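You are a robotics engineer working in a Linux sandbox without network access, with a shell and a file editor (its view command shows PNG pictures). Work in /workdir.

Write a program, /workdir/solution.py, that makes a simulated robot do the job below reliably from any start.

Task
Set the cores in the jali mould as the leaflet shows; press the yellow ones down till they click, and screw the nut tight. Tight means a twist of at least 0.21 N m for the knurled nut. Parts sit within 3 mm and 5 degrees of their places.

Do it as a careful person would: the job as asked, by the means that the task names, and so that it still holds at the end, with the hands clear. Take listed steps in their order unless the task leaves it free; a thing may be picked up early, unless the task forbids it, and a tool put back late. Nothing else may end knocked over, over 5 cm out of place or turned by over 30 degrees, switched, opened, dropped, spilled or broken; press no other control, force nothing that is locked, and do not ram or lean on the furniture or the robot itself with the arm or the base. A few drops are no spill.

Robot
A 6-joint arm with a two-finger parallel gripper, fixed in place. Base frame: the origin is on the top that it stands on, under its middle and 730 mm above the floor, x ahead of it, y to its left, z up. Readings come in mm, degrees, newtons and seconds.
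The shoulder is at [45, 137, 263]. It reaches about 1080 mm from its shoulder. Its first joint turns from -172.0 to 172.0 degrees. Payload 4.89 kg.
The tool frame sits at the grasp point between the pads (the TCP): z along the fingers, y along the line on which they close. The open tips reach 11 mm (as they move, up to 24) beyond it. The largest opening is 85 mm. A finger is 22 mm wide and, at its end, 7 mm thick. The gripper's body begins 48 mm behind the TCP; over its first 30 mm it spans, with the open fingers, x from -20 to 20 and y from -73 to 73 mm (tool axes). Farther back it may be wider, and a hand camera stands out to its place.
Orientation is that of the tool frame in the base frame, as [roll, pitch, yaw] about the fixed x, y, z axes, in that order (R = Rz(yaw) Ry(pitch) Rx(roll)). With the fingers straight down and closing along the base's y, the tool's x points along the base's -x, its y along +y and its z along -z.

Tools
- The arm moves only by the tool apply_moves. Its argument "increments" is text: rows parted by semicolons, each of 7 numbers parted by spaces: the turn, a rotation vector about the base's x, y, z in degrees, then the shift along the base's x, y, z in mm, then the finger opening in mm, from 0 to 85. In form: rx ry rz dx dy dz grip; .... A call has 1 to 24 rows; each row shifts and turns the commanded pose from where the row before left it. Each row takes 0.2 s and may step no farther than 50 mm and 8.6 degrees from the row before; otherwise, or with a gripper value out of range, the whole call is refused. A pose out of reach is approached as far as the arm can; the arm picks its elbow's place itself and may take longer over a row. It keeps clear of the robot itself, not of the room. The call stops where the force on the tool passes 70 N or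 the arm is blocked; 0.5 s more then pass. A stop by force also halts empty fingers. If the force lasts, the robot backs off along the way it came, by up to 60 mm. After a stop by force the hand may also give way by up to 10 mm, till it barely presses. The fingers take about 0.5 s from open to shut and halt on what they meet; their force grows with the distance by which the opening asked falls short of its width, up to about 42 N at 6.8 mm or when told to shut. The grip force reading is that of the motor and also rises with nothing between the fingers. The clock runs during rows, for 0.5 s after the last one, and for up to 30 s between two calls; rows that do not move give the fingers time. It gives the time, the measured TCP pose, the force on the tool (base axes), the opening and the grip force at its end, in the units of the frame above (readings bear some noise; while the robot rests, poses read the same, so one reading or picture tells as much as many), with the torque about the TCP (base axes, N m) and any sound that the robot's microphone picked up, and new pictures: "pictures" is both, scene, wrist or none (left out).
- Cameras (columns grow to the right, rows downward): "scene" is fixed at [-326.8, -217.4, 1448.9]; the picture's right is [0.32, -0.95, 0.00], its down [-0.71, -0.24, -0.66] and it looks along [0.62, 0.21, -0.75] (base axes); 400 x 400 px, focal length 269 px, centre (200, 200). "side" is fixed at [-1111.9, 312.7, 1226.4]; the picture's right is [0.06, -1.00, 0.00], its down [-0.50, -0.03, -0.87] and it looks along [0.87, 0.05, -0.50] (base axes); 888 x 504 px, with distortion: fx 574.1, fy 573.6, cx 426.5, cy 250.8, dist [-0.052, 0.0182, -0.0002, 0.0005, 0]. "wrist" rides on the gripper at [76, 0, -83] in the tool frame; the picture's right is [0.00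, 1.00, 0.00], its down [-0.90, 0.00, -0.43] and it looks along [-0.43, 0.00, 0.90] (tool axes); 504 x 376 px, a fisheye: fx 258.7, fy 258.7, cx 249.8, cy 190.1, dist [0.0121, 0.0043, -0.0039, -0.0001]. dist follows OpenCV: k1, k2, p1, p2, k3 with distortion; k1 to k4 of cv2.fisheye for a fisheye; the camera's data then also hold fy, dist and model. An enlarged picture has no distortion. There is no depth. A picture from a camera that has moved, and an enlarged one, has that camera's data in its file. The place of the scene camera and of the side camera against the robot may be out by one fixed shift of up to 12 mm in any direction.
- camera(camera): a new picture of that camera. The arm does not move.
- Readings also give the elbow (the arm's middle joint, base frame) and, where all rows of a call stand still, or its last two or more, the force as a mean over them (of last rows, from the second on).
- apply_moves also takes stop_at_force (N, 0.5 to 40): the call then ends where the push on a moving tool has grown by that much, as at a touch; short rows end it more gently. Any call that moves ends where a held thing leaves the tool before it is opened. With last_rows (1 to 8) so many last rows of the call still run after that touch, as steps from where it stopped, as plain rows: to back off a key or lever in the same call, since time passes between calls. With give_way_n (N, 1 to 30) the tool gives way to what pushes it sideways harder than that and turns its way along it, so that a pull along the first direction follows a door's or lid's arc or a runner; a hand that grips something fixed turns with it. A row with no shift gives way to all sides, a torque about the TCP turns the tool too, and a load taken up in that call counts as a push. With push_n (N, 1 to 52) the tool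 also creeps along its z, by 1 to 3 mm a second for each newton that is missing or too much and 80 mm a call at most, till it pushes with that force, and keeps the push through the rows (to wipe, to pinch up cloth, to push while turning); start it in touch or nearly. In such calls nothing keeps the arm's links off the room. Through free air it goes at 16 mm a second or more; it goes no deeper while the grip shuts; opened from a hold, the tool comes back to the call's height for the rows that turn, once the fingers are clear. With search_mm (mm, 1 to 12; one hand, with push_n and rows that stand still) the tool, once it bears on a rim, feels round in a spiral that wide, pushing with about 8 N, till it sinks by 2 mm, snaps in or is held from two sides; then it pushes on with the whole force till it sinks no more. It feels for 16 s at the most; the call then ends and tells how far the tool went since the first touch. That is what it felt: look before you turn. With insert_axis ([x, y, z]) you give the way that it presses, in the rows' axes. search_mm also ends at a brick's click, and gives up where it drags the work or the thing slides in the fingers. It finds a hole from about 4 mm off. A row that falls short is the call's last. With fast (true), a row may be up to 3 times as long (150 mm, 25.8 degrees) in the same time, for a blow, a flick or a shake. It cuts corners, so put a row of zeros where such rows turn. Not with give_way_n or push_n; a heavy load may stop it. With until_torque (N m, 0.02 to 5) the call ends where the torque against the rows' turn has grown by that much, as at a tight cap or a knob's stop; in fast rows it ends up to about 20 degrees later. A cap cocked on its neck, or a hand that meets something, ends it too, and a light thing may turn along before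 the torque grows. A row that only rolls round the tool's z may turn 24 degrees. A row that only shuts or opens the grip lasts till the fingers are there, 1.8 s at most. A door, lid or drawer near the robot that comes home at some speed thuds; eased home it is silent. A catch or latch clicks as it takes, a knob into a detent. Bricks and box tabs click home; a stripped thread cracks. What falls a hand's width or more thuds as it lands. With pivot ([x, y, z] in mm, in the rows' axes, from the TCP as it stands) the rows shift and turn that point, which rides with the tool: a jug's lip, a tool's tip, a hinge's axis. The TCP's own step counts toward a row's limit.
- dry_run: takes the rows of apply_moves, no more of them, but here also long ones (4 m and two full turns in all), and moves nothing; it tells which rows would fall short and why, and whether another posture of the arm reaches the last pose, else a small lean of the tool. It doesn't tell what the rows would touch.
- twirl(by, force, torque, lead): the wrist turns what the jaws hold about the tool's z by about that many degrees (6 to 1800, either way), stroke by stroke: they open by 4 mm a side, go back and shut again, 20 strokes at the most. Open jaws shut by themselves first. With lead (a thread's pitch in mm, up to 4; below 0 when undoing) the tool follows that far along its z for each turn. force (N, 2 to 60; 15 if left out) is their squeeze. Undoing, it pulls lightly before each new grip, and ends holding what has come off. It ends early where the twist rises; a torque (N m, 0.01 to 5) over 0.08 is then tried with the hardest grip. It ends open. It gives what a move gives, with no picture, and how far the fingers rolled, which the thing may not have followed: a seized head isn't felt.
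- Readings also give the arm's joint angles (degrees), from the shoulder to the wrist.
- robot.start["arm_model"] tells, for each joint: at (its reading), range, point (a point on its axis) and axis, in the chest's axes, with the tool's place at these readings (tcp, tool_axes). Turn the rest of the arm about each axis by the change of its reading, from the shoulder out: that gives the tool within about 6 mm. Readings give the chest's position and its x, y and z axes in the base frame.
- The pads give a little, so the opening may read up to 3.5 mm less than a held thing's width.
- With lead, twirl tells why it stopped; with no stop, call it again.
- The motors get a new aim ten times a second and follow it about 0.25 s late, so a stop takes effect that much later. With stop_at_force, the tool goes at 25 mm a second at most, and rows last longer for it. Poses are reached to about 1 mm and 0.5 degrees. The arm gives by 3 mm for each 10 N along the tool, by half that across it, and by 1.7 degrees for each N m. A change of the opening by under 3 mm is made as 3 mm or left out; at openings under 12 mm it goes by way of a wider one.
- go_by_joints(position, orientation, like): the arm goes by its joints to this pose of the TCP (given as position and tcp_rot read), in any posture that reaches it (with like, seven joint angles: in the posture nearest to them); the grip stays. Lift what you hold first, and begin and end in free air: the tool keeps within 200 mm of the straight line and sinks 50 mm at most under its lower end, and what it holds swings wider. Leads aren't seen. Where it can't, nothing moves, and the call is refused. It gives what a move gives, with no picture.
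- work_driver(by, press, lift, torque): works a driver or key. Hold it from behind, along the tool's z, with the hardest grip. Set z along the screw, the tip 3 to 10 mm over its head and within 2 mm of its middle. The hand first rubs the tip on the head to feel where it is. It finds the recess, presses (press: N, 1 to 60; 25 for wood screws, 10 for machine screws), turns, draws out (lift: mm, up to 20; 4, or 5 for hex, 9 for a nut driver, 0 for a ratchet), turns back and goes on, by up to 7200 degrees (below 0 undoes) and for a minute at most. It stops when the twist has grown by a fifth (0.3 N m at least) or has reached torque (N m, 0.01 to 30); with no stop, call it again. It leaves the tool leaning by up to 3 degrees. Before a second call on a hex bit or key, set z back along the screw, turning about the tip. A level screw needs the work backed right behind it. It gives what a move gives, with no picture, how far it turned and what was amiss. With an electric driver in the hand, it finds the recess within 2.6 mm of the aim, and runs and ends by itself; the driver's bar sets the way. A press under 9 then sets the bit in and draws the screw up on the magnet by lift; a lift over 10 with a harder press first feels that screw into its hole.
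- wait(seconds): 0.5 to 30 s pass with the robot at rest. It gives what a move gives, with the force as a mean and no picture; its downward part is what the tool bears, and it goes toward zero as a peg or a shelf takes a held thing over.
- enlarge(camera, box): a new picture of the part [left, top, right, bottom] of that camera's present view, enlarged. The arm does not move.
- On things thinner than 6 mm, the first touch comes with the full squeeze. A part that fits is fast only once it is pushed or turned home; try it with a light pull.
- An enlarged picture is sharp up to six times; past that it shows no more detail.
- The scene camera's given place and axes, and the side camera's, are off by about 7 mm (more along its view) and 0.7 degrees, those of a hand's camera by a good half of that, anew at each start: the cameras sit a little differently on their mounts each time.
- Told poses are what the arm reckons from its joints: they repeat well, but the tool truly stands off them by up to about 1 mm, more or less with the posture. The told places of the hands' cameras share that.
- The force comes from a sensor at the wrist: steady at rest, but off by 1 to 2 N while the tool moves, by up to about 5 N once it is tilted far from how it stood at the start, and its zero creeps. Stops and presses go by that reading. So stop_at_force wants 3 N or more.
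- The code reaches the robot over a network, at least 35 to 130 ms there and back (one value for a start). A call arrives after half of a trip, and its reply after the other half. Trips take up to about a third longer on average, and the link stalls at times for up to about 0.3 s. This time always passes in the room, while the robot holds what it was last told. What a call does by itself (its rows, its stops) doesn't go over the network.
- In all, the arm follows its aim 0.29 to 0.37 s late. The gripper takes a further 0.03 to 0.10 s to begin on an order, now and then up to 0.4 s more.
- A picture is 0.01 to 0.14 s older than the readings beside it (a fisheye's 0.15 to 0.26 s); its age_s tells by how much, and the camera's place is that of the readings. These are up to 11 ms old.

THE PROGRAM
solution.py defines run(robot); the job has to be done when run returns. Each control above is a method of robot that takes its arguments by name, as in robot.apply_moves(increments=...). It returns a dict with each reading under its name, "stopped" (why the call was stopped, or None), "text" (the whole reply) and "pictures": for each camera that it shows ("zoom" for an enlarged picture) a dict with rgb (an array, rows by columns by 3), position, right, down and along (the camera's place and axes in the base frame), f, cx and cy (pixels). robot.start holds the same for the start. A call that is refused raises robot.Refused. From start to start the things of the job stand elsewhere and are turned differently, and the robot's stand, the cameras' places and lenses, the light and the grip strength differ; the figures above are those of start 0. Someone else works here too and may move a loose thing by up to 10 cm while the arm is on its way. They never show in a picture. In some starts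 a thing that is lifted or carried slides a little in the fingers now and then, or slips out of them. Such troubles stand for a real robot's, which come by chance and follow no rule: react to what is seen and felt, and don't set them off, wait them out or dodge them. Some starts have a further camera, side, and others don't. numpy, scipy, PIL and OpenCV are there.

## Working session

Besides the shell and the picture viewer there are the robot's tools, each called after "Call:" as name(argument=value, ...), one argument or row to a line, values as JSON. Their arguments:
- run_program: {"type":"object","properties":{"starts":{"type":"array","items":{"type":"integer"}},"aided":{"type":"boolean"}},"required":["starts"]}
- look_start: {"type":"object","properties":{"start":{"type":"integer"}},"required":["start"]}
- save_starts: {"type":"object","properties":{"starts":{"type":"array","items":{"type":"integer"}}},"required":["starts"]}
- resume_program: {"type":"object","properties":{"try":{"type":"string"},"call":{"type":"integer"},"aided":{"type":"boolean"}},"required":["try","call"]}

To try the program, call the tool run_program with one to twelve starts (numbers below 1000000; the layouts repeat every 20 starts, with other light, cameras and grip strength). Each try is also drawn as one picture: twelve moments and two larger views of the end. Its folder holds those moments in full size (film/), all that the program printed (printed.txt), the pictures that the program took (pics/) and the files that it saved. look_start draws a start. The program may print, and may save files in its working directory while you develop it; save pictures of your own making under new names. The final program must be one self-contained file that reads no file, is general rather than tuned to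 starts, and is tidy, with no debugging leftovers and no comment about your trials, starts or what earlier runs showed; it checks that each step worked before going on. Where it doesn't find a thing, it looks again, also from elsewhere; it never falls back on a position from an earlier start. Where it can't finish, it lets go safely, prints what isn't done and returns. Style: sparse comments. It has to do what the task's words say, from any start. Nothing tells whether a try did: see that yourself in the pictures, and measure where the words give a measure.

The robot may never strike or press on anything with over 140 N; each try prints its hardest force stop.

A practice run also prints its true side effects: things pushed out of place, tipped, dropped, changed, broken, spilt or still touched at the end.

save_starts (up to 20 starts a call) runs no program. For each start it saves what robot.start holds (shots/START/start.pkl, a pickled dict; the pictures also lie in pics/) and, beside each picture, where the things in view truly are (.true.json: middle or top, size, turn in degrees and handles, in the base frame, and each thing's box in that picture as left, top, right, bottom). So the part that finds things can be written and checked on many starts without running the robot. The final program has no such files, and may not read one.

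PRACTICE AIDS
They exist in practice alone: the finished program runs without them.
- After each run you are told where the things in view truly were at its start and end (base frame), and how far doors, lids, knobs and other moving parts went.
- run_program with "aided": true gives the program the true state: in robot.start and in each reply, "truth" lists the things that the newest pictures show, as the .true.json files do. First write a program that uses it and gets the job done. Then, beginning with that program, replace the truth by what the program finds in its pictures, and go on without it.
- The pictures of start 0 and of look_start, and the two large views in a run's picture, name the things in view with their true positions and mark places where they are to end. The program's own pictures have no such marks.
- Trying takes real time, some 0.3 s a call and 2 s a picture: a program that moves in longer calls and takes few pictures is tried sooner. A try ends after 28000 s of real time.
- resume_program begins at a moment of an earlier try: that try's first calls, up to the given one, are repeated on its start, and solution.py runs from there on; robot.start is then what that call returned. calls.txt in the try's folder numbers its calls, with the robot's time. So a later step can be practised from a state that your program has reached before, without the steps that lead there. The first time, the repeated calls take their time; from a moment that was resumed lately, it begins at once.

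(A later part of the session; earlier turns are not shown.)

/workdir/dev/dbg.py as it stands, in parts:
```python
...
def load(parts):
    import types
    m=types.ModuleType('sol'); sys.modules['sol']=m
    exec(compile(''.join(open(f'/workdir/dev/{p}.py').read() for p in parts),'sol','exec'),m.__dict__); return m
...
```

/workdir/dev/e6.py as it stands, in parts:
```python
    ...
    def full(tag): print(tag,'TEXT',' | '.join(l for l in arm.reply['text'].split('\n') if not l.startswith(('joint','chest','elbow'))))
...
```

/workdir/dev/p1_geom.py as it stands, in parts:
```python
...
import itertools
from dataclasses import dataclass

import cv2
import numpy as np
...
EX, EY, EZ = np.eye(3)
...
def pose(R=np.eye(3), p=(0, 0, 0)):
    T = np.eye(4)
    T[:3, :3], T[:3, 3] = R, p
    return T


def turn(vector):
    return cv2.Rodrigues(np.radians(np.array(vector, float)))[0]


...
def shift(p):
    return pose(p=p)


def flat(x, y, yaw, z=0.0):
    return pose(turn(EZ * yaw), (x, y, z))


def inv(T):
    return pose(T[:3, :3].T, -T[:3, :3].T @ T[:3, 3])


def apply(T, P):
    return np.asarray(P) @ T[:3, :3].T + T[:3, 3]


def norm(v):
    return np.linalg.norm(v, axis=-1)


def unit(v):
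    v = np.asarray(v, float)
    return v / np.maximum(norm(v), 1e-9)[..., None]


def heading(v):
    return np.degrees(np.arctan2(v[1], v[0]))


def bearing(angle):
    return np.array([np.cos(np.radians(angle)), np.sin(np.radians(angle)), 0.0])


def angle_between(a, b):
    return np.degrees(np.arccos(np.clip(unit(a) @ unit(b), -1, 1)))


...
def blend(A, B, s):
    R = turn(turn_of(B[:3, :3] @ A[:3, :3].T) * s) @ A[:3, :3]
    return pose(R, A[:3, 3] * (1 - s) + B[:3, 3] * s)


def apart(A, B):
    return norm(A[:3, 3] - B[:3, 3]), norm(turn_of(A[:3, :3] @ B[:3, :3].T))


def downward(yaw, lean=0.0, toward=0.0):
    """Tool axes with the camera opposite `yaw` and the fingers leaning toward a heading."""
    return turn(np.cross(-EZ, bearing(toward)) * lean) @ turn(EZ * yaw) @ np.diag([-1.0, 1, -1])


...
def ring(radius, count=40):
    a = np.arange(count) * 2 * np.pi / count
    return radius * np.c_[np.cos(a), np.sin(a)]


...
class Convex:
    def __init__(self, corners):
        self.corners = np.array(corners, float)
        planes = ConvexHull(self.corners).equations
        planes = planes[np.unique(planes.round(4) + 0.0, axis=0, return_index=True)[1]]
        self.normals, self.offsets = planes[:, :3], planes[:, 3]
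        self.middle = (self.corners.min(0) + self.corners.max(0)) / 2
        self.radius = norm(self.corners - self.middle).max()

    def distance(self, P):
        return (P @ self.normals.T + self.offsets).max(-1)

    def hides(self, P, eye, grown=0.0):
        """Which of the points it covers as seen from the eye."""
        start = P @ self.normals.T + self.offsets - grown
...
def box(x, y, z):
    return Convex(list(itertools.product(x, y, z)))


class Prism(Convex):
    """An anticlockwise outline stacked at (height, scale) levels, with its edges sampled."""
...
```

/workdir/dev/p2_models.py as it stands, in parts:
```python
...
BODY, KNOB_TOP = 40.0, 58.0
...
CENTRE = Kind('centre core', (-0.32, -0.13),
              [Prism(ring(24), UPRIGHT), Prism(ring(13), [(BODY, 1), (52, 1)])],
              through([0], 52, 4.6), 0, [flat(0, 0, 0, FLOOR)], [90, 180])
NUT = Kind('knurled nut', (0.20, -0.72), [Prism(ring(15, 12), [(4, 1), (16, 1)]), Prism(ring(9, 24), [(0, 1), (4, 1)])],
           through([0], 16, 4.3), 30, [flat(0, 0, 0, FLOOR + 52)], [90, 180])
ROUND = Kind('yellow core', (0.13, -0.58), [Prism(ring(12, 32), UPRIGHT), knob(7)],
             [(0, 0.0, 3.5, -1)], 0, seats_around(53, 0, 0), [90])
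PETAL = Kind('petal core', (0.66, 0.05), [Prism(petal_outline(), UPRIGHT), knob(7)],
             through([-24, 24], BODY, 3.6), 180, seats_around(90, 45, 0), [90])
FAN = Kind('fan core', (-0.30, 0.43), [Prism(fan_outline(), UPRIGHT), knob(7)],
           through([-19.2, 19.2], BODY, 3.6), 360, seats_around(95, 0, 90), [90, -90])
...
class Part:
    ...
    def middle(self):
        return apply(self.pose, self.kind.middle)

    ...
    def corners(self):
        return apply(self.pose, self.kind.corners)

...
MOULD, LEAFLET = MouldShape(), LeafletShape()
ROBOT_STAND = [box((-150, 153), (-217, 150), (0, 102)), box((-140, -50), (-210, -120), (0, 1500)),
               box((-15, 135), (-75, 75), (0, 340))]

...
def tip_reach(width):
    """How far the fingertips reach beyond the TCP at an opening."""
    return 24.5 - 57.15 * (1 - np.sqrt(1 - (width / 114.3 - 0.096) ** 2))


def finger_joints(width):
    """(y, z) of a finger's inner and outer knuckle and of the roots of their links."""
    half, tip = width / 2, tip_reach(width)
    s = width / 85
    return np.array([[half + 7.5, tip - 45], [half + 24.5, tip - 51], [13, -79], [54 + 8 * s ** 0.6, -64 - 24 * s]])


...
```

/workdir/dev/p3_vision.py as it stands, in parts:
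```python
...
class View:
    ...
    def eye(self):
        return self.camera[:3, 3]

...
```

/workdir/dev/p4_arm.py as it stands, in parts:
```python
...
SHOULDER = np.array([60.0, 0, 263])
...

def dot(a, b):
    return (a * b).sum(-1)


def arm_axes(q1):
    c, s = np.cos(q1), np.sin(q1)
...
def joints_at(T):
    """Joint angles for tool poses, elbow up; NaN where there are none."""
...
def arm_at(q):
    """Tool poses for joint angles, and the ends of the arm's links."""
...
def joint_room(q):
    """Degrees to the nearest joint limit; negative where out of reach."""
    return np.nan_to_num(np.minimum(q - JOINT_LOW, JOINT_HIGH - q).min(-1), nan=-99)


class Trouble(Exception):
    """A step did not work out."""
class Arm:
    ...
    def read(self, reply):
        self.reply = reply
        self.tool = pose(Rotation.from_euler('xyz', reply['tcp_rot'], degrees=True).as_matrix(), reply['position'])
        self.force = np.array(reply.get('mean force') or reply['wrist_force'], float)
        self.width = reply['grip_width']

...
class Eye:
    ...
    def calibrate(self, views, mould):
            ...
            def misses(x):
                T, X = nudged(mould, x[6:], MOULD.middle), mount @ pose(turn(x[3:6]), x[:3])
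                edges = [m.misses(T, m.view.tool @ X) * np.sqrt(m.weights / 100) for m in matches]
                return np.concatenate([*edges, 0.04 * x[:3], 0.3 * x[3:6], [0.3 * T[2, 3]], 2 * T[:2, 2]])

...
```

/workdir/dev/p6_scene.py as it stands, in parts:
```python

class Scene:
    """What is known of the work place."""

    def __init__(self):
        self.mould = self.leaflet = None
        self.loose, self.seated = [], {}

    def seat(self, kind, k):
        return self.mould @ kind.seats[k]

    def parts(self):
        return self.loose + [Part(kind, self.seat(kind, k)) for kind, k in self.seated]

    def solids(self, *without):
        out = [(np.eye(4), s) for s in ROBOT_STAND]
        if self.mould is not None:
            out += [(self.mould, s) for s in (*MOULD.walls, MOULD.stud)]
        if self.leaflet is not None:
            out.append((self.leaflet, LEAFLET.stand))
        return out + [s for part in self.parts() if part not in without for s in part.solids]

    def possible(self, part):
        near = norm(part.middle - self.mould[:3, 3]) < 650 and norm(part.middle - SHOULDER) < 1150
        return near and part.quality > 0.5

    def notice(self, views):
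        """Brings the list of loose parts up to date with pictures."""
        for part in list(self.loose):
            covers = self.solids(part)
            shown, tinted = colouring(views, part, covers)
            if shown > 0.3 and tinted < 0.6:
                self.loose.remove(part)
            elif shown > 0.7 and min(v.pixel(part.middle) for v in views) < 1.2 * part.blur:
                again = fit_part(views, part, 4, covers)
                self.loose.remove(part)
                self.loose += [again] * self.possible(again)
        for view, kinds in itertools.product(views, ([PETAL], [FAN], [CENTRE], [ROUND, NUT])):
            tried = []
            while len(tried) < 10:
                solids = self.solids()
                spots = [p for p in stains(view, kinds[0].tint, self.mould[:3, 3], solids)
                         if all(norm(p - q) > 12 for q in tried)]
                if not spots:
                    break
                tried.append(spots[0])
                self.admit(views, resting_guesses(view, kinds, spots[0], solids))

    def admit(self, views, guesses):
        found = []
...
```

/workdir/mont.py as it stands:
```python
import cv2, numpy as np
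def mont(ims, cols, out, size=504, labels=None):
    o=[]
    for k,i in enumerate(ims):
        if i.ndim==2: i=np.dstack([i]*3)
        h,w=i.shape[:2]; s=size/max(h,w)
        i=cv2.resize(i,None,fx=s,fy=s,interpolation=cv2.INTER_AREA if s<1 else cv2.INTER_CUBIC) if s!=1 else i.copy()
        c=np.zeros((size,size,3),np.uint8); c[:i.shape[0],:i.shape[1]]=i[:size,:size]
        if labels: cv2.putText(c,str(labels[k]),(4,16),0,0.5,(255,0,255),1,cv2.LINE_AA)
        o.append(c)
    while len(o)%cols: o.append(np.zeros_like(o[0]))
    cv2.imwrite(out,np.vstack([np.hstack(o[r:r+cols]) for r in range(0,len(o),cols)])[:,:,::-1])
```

```bash
cd /workdir/dev && python - <<'E'
s=open('p1_geom.py').read()
s=s.replace('''def flat(x, y, yaw''','''def raised(T, height):
    return shift(EZ * height) @ T


def flat(x, y, yaw''')
s=s.replace('''        self.middle = (self.corners.min(0) + self.corners.max(0)) / 2
        self.radius = norm(self.corners - self.middle).max()

    def distance(self, P):
        return (P @ self.normals.T + self.offsets).max(-1)
''','''        self.middle = (self.corners.min(0) + self.corners.max(0)) / 2
        self.radius = norm(self.corners - self.middle).max()
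        self.bounds = np.r_[self.normals, unit([d for d in itertools.product((-1, 0, 1), repeat=3) if any(d)])].T
        self.extents = (self.corners @ self.bounds).max(0)

    def distance(self, P):
        return (P @ self.bounds - self.extents).max(-1)
''')
s=s.replace('''def angle_between(a, b):
    return np.degrees(np.arccos(np.clip(unit(a) @ unit(b), -1, 1)))''','''def angle_between(a, b):
    return np.degrees(np.arccos(np.clip(dot(unit(a), unit(b)), -1, 1)))''')
s=s.replace('''def norm(v):''','''def dot(a, b):
    return (a * b).sum(-1)


def norm(v):''')
open('p1_geom.py','w').write(s)
s=open('p4_arm.py').read()
s=s.replace('''def dot(a, b):
    return (a * b).sum(-1)


''','')
s=s.replace("[0.3 * T[2, 3]], 2 * T[:2, 2]])","[3 * T[2, 3]], 100 * T[:2, 2]])")
open('p4_arm.py','w').write(s)
s=open('p2_models.py').read()
s=s.replace("box((-15, 135), (-75, 75), (0, 340))]","Prism(ring(66, 16) + [60, 0], [(0, 1), (340, 1)])]")
s+='''

@lru_cache(None)
def hand_spheres(opening):
    """Balls (x, y, z, radius) that enclose the hand; the larger ones include a margin."""
    half, tip = opening / 2, tip_reach(opening)
    inner, outer, inner_root, outer_root = finger_joints(opening)
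    finger = [(x, half + 3.5, tip - z, 3.5) for x in (-7.5, 0, 7.5) for z in (3.5, 9, 16, 24, 33)]
    finger += [(x, half + 7, tip - z, 7) for x in (-3, 3) for z in (13, 23, 33)]
    finger += [(x, *(a + (b - a) * s), 11) for x in (-10, 10) for s in np.linspace(0, 1, 4)
               for a, b in ((inner, inner_root), (outer, outer_root))]
    finger += [(0, 6, -70, 24), (0, 24, -88, 28), (-38, 10, -102, 27)]
    body = [(0, 0, -125, 44), (0, 0, -160, 44), (50, 0, -115, 24), (81, 0, -100, 30)]
    return np.r_[finger, np.array(finger) * [1, -1, 1, 1], body]
'''
open('p2_models.py','w').write(s)
s=open('p1_geom.py').read()
s=s.replace("from dataclasses import dataclass\n","from dataclasses import dataclass\nfrom functools import lru_cache\n")
open('p1_geom.py','w').write(s)
E
cat > p7_plan.py <<'E'


# ---------------------------------------------------------------- planning

HOVER, TRAVEL_HEIGHT, SPARE_OPENING, AMPLE = 70.0, 66.0, 16, 10.0


@dataclass(eq=False)
class Grasp:
    """The tool's pose in a part's frame."""
    pose: np.ndarray
    width: int
    cost: float


def axial_grasps(width, lowest, cost, steepest=90, step=15, first=0):
    """Grasps across a part's axis, with the pads' lowest corner at a given height on it."""
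    out = []
    for tilt, shallow in itertools.product(range(-steepest, steepest + 1, 15), (0, 4.5)):
        R, a = turn(EY * -tilt) @ downward(0), np.radians(abs(tilt))
        tip = [np.sign(tilt) * (19 * abs(tilt) / 90 - 11 - shallow + 11 * np.cos(a)), 0, lowest + 11 * np.sin(a)]
        if abs(tilt) > 20 or not shallow:
            out += [Grasp(flat(0, 0, azimuth) @ pose(R, tip - R[:, 2] * tip_reach(width)), width, cost + shallow)
                    for azimuth in range(first, 360, step)]
    return out


def body_grasps(width, cost):
    """Grasps of a round core by its body: from the knob's side, from the base's side, and end to end."""
    from_knob = axial_grasps(width, 12, cost)
    flip = pose(turn(EY * 180), EZ * BODY)
    return from_knob + [Grasp(flip @ g.pose, width, g.cost + 5) for g in from_knob]


def end_grasps(length, cost):
    return [Grasp(flat(0, 0, azimuth, length / 2) @ pose(turn(EX * side), (0, 0, 0)) @ shift(EZ * (4 - tip_reach(length))),
                  length, cost) for azimuth in range(0, 360, 15) for side in (-90, 90)]


GRASPS = {CENTRE: body_grasps(48, 0) + axial_grasps(26, BODY + 2, 4) + end_grasps(52, 10),
          NUT: axial_grasps(29, 3.5, 0, 60, 30, 15),
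          ROUND: axial_grasps(14, BODY + 2, 0) + body_grasps(24, 0) + end_grasps(58, 10),
          PETAL: axial_grasps(14, BODY + 2, 0),
          FAN: axial_grasps(14, BODY + 2, 0)}


def clearances(tools, opening, solids, load=None):
    """For each tool pose: the gap between robot or load and the solids, and their height over the table."""
    balls = hand_spheres(opening)
    if load is not None:
        balls = np.r_[balls, np.c_[load, np.zeros(len(load))]]
    P, radii = [balls[:, :3] @ tools[:, :3, :3].transpose(0, 2, 1) + tools[:, None, :3, 3]], [balls[:, 3]]
    joints = joints_at(tools)
    for a, b, radius, count in arm_at(np.nan_to_num(joints))[1]:
        P.append(a[:, None] + (b - a)[:, None] * np.linspace(0, 1, count)[:, None])
        radii.append(np.full(count, radius))
    P = np.concatenate(P, 1)
    radii = np.broadcast_to(np.concatenate(radii), P.shape[:2])
    gaps = np.full(radii.shape, AMPLE)
    for T, s in solids:
        away = P - apply(T, s.middle)
        near = np.einsum('...i,...i', away, away) < (s.radius + radii + AMPLE) ** 2
        if near.any():
            gaps[near] = np.minimum(gaps[near], s.distance(apply(inv(T), P[near])) - radii[near])
    return np.where(joint_room(joints) > 0, gaps.min(1), -99), (P[..., 2] - radii).min(1)


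@dataclass
class Move:
    """Where a part goes next: onto seat number `seat`, or onto the table if that is None."""
    cost: float
    goal: np.ndarray
    seat: int
    grasp: Grasp = None


class Planner:
    def __init__(self, scene, arm):
        self.scene, self.arm = scene, arm

    def costs(self, tools, opening, solids, steepest=66):
        """How awkward it is to come straight down to each tool pose; infinite where it cannot be done."""
        joints, lean = joints_at(tools), angle_between(tools[:, :3, 2], -EZ)
        room = joint_room(joints)
        out = np.full(len(tools), np.inf)
        ok = np.flatnonzero((room > 0) & (lean < steepest))
        for height in (0, HOVER, 20, 45):
            if len(ok):
                gap, low = clearances(raised(tools[ok], height), opening, solids)
                out[ok] = np.fmax(3 * (AMPLE - gap), out[ok] if height else 0)
                out[ok[(gap < 2) | (low < 1.8)]] = np.inf
                ok = ok[np.isfinite(out[ok])]
        turning = np.abs(joints - joints_at(self.arm.aim)) @ [0.03, 0.03, 0.03, 0.03, 0.03, 0.04]
        out[ok] += (0.25 * lean + 60 * np.abs(tools[:, 2, 1]) + 1.2 * np.maximum(15 - room, 0) + turning)[ok]
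        return out

    def grasps(self, part):
        """The feasible grasps of a part, cheapest first."""
        out = []
        for width, group in itertools.groupby(GRASPS[part.kind], lambda g: g.width):
            group = list(group)
            tools = part.pose @ np.array([g.pose for g in group])
            costs = self.costs(tools, width + SPARE_OPENING, self.scene.obstacles(part))
            ok = np.flatnonzero(np.isfinite(costs))
            if len(ok):
                free = (clearances(tools[ok], width + SPARE_OPENING, part.solids)[0] > 1)
                free &= clearances(tools[ok], width, [])[1] > 1.8
                camera_height = unit(tools[ok] @ [81, 0, -100, 1] @ np.eye(4, 3) + EZ * HOVER - part.middle)[:, 2]
                costs[ok] += 15 * (1 - camera_height)
                out += [(costs[k] + group[k].cost, group[k]) for k in ok[free]]
        return sorted(out, key=lambda g: g[0])

    def spots(self, part):
        """Free places on the table within easy reach, nearest first."""
        hull = Convex([(*p[:2], z) for p in self.scene.table_points for z in (-99, 99)])
        P = np.mgrid[-900:901:20, -900:901:20, 3:4].reshape(3, -1).T.astype(float)
        P = P[(np.abs(norm((P - SHOULDER)[:, :2]) - 570) < 210) & (hull.distance(P) < -part.kind.radius / 2)]
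        gaps = np.min([s.distance(apply(inv(T), P + EZ * z)) for T, s in self.scene.obstacles(part) for z in (0, 20)], 0)
        gaps -= part.kind.radius
        costs = 0.02 * norm(P - part.middle) + 0.01 * norm(P - self.scene.mould[:3, 3]) + 0.3 * np.maximum(45 - gaps, 0)
        out = []
        for k in np.argsort(costs):
            if gaps[k] > 12 and len(out) < 10 and all(norm(P[k] - other) > 50 for _, other in out):
                out.append((costs[k], P[k]))
        return out

    def goals(self, part, moves):
        """Where a part might go if it is to be seated in so many moves."""
        kind = part.kind
        if moves == 1:
            return [Move(0.03 * norm(self.scene.seat(kind, k)[:3, 3] - part.middle),
                         self.scene.seat(kind, k) @ flat(0, 0, yaw), k)
                    for k in self.scene.free_seats(kind) for yaw in np.arange(0, 360, kind.period or 15)]
        return [Move(cost, shift([*(spot - apply(T, kind.middle))[:2], 0]) @ T, None)
                for cost, spot in self.spots(part) for rest in (kind.rests if moves > 2 else kind.rests[:1])
                for T in (flat(0, 0, yaw) @ rest for yaw in range(0, 360, 20))]

    def put(self, part, grasp, moves, goals):
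        """The best of the goals for a part in this grasp from which the further moves can be made."""
        kind, costs = part.kind, np.array([g.cost for g in goals])
        if not goals:
            return None
        poses = np.array([g.goal for g in goals])
        if not kind.period and moves > 2:
            across = grasp.pose[:3, 1] - EZ * grasp.pose[2, 1] + 0.3 * grasp.pose[:3, 0] * abs(grasp.pose[2, 1])
            poses = np.concatenate([poses @ flat(0, 0, spin - heading(across)) for spin in (0, 90, 180, 270)])
            goals, costs = goals * 4, np.tile(costs, 4)
        costs = costs + self.costs(poses @ grasp.pose, grasp.width + SPARE_OPENING, self.scene.obstacles(part),
                                   12 if moves == 1 else 66)
        for k in np.argsort(costs)[:20 if moves > 2 else 2]:
            if np.isfinite(costs[k]) and (moves == 1 or self.pick(Part(kind, poses[k]), moves - 1, part, 1)):
                return Move(costs[k], poses[k], goals[k].seat, grasp)
        return None

    def pick(self, part, moves, standing_for=None, enough=6):
        """The best first of so many moves that seat a part, or None."""
        with self.scene.without(standing_for):
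            grasps, found = self.grasps(part), []
            if moves < 3:
                grasps = [g for g in grasps if angle_between(g[1].pose[:3, 2], -EZ) < (5, 66)[moves - 1]]
            goals = self.goals(part, moves) if grasps else []
            for cost, grasp in grasps[:40]:
                move = self.put(part, grasp, moves, goals)
                if move:
                    move.cost += cost
                    found.append(move)
                if len(found) >= enough:
                    break
        return min(found, key=lambda m: m.cost, default=None)

    def route(self, goal, opening, load=None):
        """Tool poses from here to the goal: up, across by the joints, and down."""
        start, solids = self.arm.aim, self.scene.obstacles()
        for level, pull in itertools.product((0, 150, 180, 220, 280, 360, 450), (0, 0.8, -0.8)):
            A, B = (shift((EZ - pull * bearing(heading(T[:3, 3] - SHOULDER))) * max(0, level - T[2, 3])) @ T
                    for T in (start, goal))
            joints = joints_at(np.array([A, B]))
            if np.isnan(joints).any():
                continue
            across = arm_at(np.linspace(*joints, 61))[0]
            distance = norm(np.diff(across[:, :3, 3], axis=0)).max() * 60
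            angle = max(apart(a, b)[1] for a, b in zip(across[::6], across[6::6])) * 10
            count = int(max(distance / 42, angle / 7.5)) + 1
            path = np.array([*(blend(start, A, s) for s in np.linspace(0, 1, 20)), *across,
                             *(blend(B, goal, s) for s in np.linspace(0, 1, 20))])
            gap, low = clearances(path, opening, solids, load)
            for end in (0, -1):
                leeway = 0.2 * norm(path[:, :3, 3] - path[end, :3, 3]) - 1
                gap = gap + np.maximum(AMPLE - max(gap[end], -9) - leeway, 0)
                low = low + np.maximum(TRAVEL_HEIGHT - low[end] - leeway, 0)
            if gap.min() > AMPLE - 1 and low[20:81].min() > TRAVEL_HEIGHT - 1:
                steps = arm_at(np.linspace(*joints, count + 1))[0][1:-1]
                return [A] * (level > start[2, 3]) + [*steps, B] + [goal] * (level > goal[2, 3])
        raise Trouble('no clear way for the arm')
E
python - <<'E'
s=open('p6_scene.py').read()
old=s[s.index("class Scene"):s.index("    def possible")]
new='''class Scene:
    """What is known of the work place."""

    def __init__(self):
        self.mould = self.leaflet = None
        self.loose, self.seated, self.table_points = [], [], []

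    def seat(self, kind, k):
        return self.mould @ kind.seats[k]

    def free_seats(self, kind):
        return [k for k in range(len(kind.seats)) if (kind, k) not in self.seated]

    def parts(self):
        return self.loose + [Part(kind, self.seat(kind, k)) for kind, k in self.seated]

    def solids(self, *without):
        out = [(np.eye(4), s) for s in ROBOT_STAND]
        if self.mould is not None:
            out += [(self.mould, s) for s in (*MOULD.walls, MOULD.stud)]
        if self.leaflet is not None:
            out.append((self.leaflet, LEAFLET.stand))
        return out + [s for part in self.parts() if part not in without for s in part.solids]

    def obstacles(self, *without):
        out = self.solids(*without)
        if self.mould is not None:
            out += [(self.mould, s) for s in (MOULD.plate, *MOULD.pins)]
        if self.leaflet is not None:
            out.append((self.leaflet, LEAFLET.room_wall))
        return out

    @contextmanager
    def without(self, part):
        loose, self.loose = self.loose, [p for p in self.loose if p is not part]
        try:
            yield
        finally:
            self.loose = loose

'''
s=s.replace(old,new)
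open('p6_scene.py','w').write(s)
s=open('p1_geom.py').read()
s=s.replace("from dataclasses","from contextlib import contextmanager\nfrom dataclasses")
open('p1_geom.py','w').write(s)
E
cat > t17.py <<'E'
from dbg import *
import time
S=load(['p1_geom','p2_models','p3_vision','p4_arm','p5_find','p6_scene','p7_plan'])
K={k.name:k for k in S.LEAFLET_ORDER}
def scene(s):
    M,L,P=pickle.load(open(f'lay{s}.pkl','rb')); sc=S.Scene(); sc.mould=M; sc.leaflet=L; sc.loose=[S.Part(K[n],T) for n,T in P]
    sc.table_points=[*S.apply(M,S.MOULD.plate.corners),*S.apply(L,S.LEAFLET.stand.corners[4:]),*np.vstack([p.corners for p in sc.loose])]
    return sc
class A: pass
if __name__=='__main__':
  for s in map(int,sys.argv[1:]):
    sc=scene(s); arm=A(); arm.aim=S.pose(S.downward(S.heading(sc.mould[:3,3])),sc.mould[:3,3]+[0,0,250]); pl=S.Planner(sc,arm); t=time.time(); out=[]; rows=0
    for kind in S.LEAFLET_ORDER:
        n=0
        while any(p.kind is kind for p in sc.loose) and n<14:
            n+=1
            c=sorted([p for p in sc.loose if p.kind is kind],key=lambda p:S.norm(p.middle-arm.aim[:3,3]))
            r=next(((p,m,mv) for mv in (1,2,3) for p in c for m in [pl.pick(p,mv)] if m),None)
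            if not r: out.append('FAIL %s %s'%(kind.name,[(p.middle.round(),len(pl.grasps(p))) for p in c])); sc.loose=[p for p in sc.loose if p not in c]; break
            p,m,mv=r; G=p.pose@m.grasp.pose; G2=m.goal@m.grasp.pose
            try:
                rows+=len(pl.route(S.raised(G,70),m.grasp.width+16)); arm.aim=S.raised(G,70); sc.loose.remove(p)
                h=S.raised(G2,{S.CENTRE:84,S.NUT:32}.get(kind,72) if mv==1 else 70)
                rows+=len(pl.route(h,m.grasp.width,S.apply(S.inv(m.grasp.pose),kind.skin)))
            except S.Trouble: out.append('NOROUTE'); sc.loose=[q for q in sc.loose if q is not p]
            arm.aim=S.raised(G2,70)
            if mv==1: sc.seated.append((kind,m.seat))
            else: sc.loose.append(S.Part(kind,m.goal))
            out.append('%s%d'%(kind.name[0],mv)+('' if mv==1 and m.cost<35 else '(%d,%d,w%d,c%d)'%(S.angle_between(G[:3,2],-S.EZ).round(),S.angle_between(G2[:3,2],-S.EZ).round(),m.grasp.width,m.cost)))
    print(s,round(time.time()-t),'s',rows,'rows',' '.join(out),flush=True)
E
export OMP_NUM_THREADS=1 OPENBLAS_NUM_THREADS=1; timeout 500 python t17.py 0 12
```

```text
Traceback (most recent call last):
  File "/workdir/dev/t17.py", line 22, in <module>
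    rows+=len(pl.route(S.raised(G,70),m.grasp.width+16)); arm.aim=S.raised(G,70); sc.loose.remove(p)
              ~~~~~~~~^^^^^^^^^^^^^^^^^^^^^^^^^^^^^^^^^
  File "sol", line 1140, in route
TypeError: can't multiply sequence by non-int of type 'numpy.bool'
```

```bash
cd /workdir/dev && sed -i 's/return \[A\] \* (level > start\[2, 3\]) + \[\*steps, B\] + \[goal\] \* (level > goal\[2, 3\])/return [A] * bool(level > start[2, 3]) + [*steps, B] + [goal] * bool(level > goal[2, 3])/' p7_plan.py; export OMP_NUM_THREADS=1 OPENBLAS_NUM_THREADS=1; (timeout 550 python t17.py 0 1 2 3 4 5 6 7 8 9 > /tmp/a.txt 2>&1 &  timeout 550 python t17.py 10 11 12 13 14 15 16 17 18 19 > /tmp/b.txt 2>&1; wait); cat /tmp/a.txt /tmp/b.txt
```

```text
0 15 s 140 rows NOROUTE c2(15,15,w48,c28) c1 NOROUTE k1 NOROUTE y2(30,60,w14,c45) NOROUTE y1 NOROUTE y2(30,60,w14,c60) NOROUTE y1 NOROUTE y2(30,60,w14,c47) y1 NOROUTE y2(45,45,w14,c58) NOROUTE y1 p1 p1 NOROUTE p1 p2(15,15,w14,c22) p1 NOROUTE f1 f1 NOROUTE f1 NOROUTE f1
1 16 s 188 rows NOROUTE c1 NOROUTE k2(15,15,w29,c23) NOROUTE k1 NOROUTE y2(45,45,w24,c53) NOROUTE y1 NOROUTE y2(45,45,w24,c43) NOROUTE y1 y2(30,60,w14,c50) y1 y3(0,0,w24,c17) NOROUTE y2(30,60,w14,c40) y1 p1 p1 NOROUTE p1 p1 f1 NOROUTE f1 f1 NOROUTE f1
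2 18 s 249 rows NOROUTE c1 NOROUTE k1 NOROUTE y2(30,60,w14,c40) NOROUTE y1 y3(0,0,w24,c18) NOROUTE y2(30,60,w14,c55) NOROUTE y1 y3(0,0,w24,c28) NOROUTE y2(30,60,w24,c68) NOROUTE y1 y3(30,0,w58,c38) y2(30,60,w14,c61) y1 p1 p1 NOROUTE p1 NOROUTE p1 f1 f1 f1 NOROUTE f1
3 19 s 199 rows NOROUTE c1 k2(30,30,w29,c23) k1 NOROUTE y2(30,60,w14,c71) NOROUTE y1 NOROUTE y2(30,60,w24,c44) NOROUTE y1 NOROUTE y2(30,60,w24,c52) NOROUTE y1 y3(0,0,w14,c14) NOROUTE y2(45,45,w14,c37) y1 p1 p1 p2(15,15,w14,c22) p1 p2(15,15,w14,c27) p1 NOROUTE f1 NOROUTE f1 NOROUTE f1 f2(30,30,w14,c26) NOROUTE f1
4 21 s 258 rows NOROUTE c1 NOROUTE k1 NOROUTE y2(30,60,w14,c47) y1 y2(30,60,w14,c51) y1 y3(15,0,w58,c29) NOROUTE y2(30,60,w14,c41) NOROUTE y1 y3(15,0,w58,c31) NOROUTE y2(30,60,w14,c41) NOROUTE y1 p1 p1 p1 p2(15,15,w14,c25) p1 NOROUTE f1 NOROUTE f1 NOROUTE f2(30,30,w14,c27) NOROUTE f1 NOROUTE f2(30,30,w14,c28) NOROUTE f1(0,0,w14,c41)
5 13 s 165 rows NOROUTE c1(0,0,w26,c38) NOROUTE k1 NOROUTE y2(30,60,w14,c45) NOROUTE y1 y2(30,60,w14,c52) NOROUTE y1 NOROUTE y2(30,60,w14,c51) y1 y3(15,15,w24,c33) NOROUTE y2(30,60,w14,c42) y1 p1 p1 p1 p1 NOROUTE f1 NOROUTE f1 NOROUTE f1 NOROUTE f1
6 20 s 207 rows NOROUTE c2(30,30,w48,c28) NOROUTE c1 k2(30,30,w29,c32) k1 NOROUTE y2(30,60,w14,c46) NOROUTE y1 NOROUTE y2(30,60,w14,c49) y1 NOROUTE y2(30,60,w14,c44) NOROUTE y1 y3(0,0,w58,c23) NOROUTE y2(30,60,w14,c41) NOROUTE y1 p1 p1 p1 p2(15,15,w14,c26) p1 NOROUTE f1 NOROUTE f1 f1 NOROUTE f1
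7 12 s 230 rows NOROUTE c1 NOROUTE k1 NOROUTE y2(30,60,w14,c47) NOROUTE y1 NOROUTE y2(30,60,w14,c45) NOROUTE y1 NOROUTE y2(45,45,w24,c49) y1 y2(30,60,w24,c53) y1 p1 NOROUTE p1 p2(15,15,w14,c21) p1 p2(30,30,w14,c31) p1 f1 NOROUTE f1 f1 NOROUTE f1
8 13 s 161 rows NOROUTE c1 k1 NOROUTE y2(30,60,w14,c61) y1 NOROUTE y2(45,45,w14,c42) y1 NOROUTE y2(30,60,w14,c54) NOROUTE y1 NOROUTE y2(30,60,w14,c54) NOROUTE y1 p1 NOROUTE p1 p1 NOROUTE p2(15,15,w14,c22) p1 f1 f1 NOROUTE f1 NOROUTE f1
9 25 s 328 rows NOROUTE c1 NOROUTE k2(33,60,w29,c73) k1 NOROUTE y2(45,45,w24,c56) NOROUTE y1 y3(0,0,w24,c17) NOROUTE y2(30,60,w14,c70) NOROUTE y1 y3(0,0,w14,c15) NOROUTE y2(30,60,w24,c58) NOROUTE y1 y3(0,0,w14,c26) y2(30,60,w24,c74) NOROUTE y1 p1 p1 p1 p2(15,15,w14,c27) p1 f1 NOROUTE f1 NOROUTE f2(30,30,w14,c34) NOROUTE f1 f2(15,15,w14,c24) f1
10 19 s 185 rows c1 k1 NOROUTE y2(30,60,w24,c46) NOROUTE y1 NOROUTE y2(30,60,w14,c47) NOROUTE y1 NOROUTE y2(30,60,w24,c50) NOROUTE y1 y3(21,15,w14,c60) NOROUTE y2(30,60,w24,c39) NOROUTE y1 NOROUTE p1 p1 p1 p2(45,45,w14,c48) NOROUTE p1 f1 NOROUTE f1 NOROUTE f1 NOROUTE f2(30,30,w14,c24) f1(0,0,w14,c35)
11 19 s 164 rows NOROUTE c1 NOROUTE k1 NOROUTE y2(30,60,w24,c60) NOROUTE y1 NOROUTE y2(30,60,w24,c77) NOROUTE y1 y3(0,0,w24,c15) NOROUTE y2(30,60,w24,c57) NOROUTE y1 p1 p1 NOROUTE p1 p1 NOROUTE f1 NOROUTE f2(30,30,w14,c30) NOROUTE f1 NOROUTE f2(30,30,w14,c24) NOROUTE f1 f2(45,45,w14,c38) NOROUTE f1
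12 17 s 155 rows NOROUTE c1 NOROUTE k2(45,45,w29,c42) NOROUTE k1 NOROUTE y2(30,60,w14,c45) NOROUTE y1 NOROUTE y2(30,60,w24,c58) NOROUTE y1 y2(30,60,w14,c61) NOROUTE y1 NOROUTE y3(15,0,w58,c34) y2(30,60,w14,c41) NOROUTE y1 p1 p1 NOROUTE p1 NOROUTE p1 NOROUTE f1 NOROUTE f1 NOROUTE f1(0,0,w14,c40) NOROUTE f2(30,30,w14,c40) NOROUTE f1
13 15 s 171 rows NOROUTE c1 NOROUTE k2(30,30,w29,c24) k1 NOROUTE y2(30,60,w24,c46) NOROUTE y1 NOROUTE y2(45,45,w14,c54) NOROUTE y1 NOROUTE y2(30,60,w14,c44) NOROUTE y1 NOROUTE y2(30,60,w14,c46) NOROUTE y1 p1 p1 p1 p2(30,30,w14,c41) NOROUTE p1 f1 f1 NOROUTE f1 f1
14 20 s 127 rows NOROUTE c2(30,30,w48,c29) NOROUTE c1 NOROUTE k2(15,15,w29,c24) NOROUTE k1 NOROUTE y2(30,60,w14,c50) NOROUTE y1 NOROUTE y2(30,60,w24,c50) NOROUTE y1 NOROUTE y2(30,60,w14,c49) NOROUTE y1 NOROUTE y3(15,15,w24,c31) NOROUTE y2(30,60,w14,c44) NOROUTE y1 NOROUTE p1 NOROUTE p1 NOROUTE p1 p2(30,30,w14,c36) p1 f1 f1 NOROUTE f1 NOROUTE f1
15 18 s 238 rows NOROUTE c1 k1 NOROUTE y2(30,60,w24,c49) NOROUTE y1 NOROUTE y2(30,60,w14,c45) y1 y3(0,0,w14,c21) y2(30,60,w14,c36) y1 y3(15,0,w14,c38) y2(30,60,w14,c37) y1 p1 p1 NOROUTE p1 p2(15,15,w14,c25) p1 NOROUTE f1 f1 NOROUTE f1 NOROUTE f2(15,15,w14,c23) NOROUTE f1
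16 20 s 234 rows c1 NOROUTE k1 NOROUTE y2(30,60,w14,c47) NOROUTE y1 NOROUTE y2(30,60,w14,c60) NOROUTE y1 NOROUTE y3(0,0,w24,c15) y2(30,60,w14,c54) NOROUTE y1 NOROUTE y3(30,0,w58,c42) y2(45,45,w24,c43) NOROUTE y1 p1 p1 NOROUTE p1 p1 f1 f1 NOROUTE f1 f2(30,30,w14,c29) f1
17 16 s 147 rows NOROUTE c2(45,45,w48,c42) c1 NOROUTE k1 NOROUTE y2(30,60,w24,c64) NOROUTE y1 NOROUTE y2(30,60,w14,c42) NOROUTE y1 NOROUTE y2(30,60,w24,c56) NOROUTE y1 NOROUTE y2(30,60,w24,c53) NOROUTE y1 p1 NOROUTE p1 p1 p2(15,15,w14,c32) p1 NOROUTE f1 NOROUTE f1 NOROUTE f1 f2(60,60,w14,c45) NOROUTE f1
18 18 s 200 rows NOROUTE c1(0,0,w48,c49) k1 NOROUTE y2(30,60,w24,c45) NOROUTE y1 y2(30,60,w14,c58) NOROUTE y1 NOROUTE y3(15,15,w24,c36) NOROUTE y2(45,45,w24,c41) NOROUTE y1 p1 p1 p1 p2(15,15,w14,c24) p1 NOROUTE f1 NOROUTE f1 f2(30,30,w14,c22) f1 NOROUTE f2(15,15,w14,c23) NOROUTE f1
19 24 s 314 rows NOROUTE c2(30,30,w48,c26) NOROUTE c1 NOROUTE k2(30,30,w29,c26) NOROUTE k1 y2(45,45,w24,c45) y1 NOROUTE y2(30,60,w14,c42) NOROUTE y1 y3(15,0,w58,c26) y2(30,60,w14,c46) y1 y3(0,0,w24,c17) NOROUTE y2(30,60,w24,c52) NOROUTE y1 p1 NOROUTE p1 p1 NOROUTE p1(0,0,w14,c37) NOROUTE f1 NOROUTE f1 f1 f2(45,45,w14,c39) NOROUTE f1
```

```bash
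cd /workdir/dev && cat > t18.py <<'E'
from t17 import *
sc=scene(1); arm=A(); arm.aim=S.pose(S.downward(S.heading(sc.mould[:3,3])),sc.mould[:3,3]+[0,0,250]); pl=S.Planner(sc,arm)
p=[p for p in sc.loose if p.kind is S.CENTRE][0]; m=pl.pick(p,1); G=S.raised(p.pose@m.grasp.pose,70)
j=S.joints_at(np.array([arm.aim,G])); print(j); ac=S.arm_at(np.linspace(*j,21))[0]
print(S.clearances(ac,64,sc.obstacles()))
for k,o in enumerate(sc.obstacles()):
    g=S.clearances(ac,64,[o])[0]
    if g.min()<10: print(k,g)
E
python t18.py
```

```text
[[-47.69  17.86  98.69 116.56  90.   -16.02]
 [-71.27  19.33 125.05 144.37  90.   -10.48]]
(array([ 9.85, 10.  , 10.  , 10.  , 10.  , 10.  , 10.  , 10.  , 10.  , 10.  ,  9.96, 10.  , 10.  , 10.  ,  9.94,  9.52,  9.04,  8.73,  9.24,  9.7 , 10.  ]), array([201.  , 201.  , 201.  , 201.  , 198.45, 190.28, 182.24, 174.33, 166.56, 158.92, 151.44, 144.1 , 136.91, 129.89, 123.02, 116.32, 109.79, 103.44,  97.26,  91.26,
        85.44]))
2 [ 9.85 10.   10.   10.   10.   10.   10.   10.   10.   10.    9.96 10.   10.   10.    9.94  9.52  9.04  8.73  9.24  9.7  10.  ]
```

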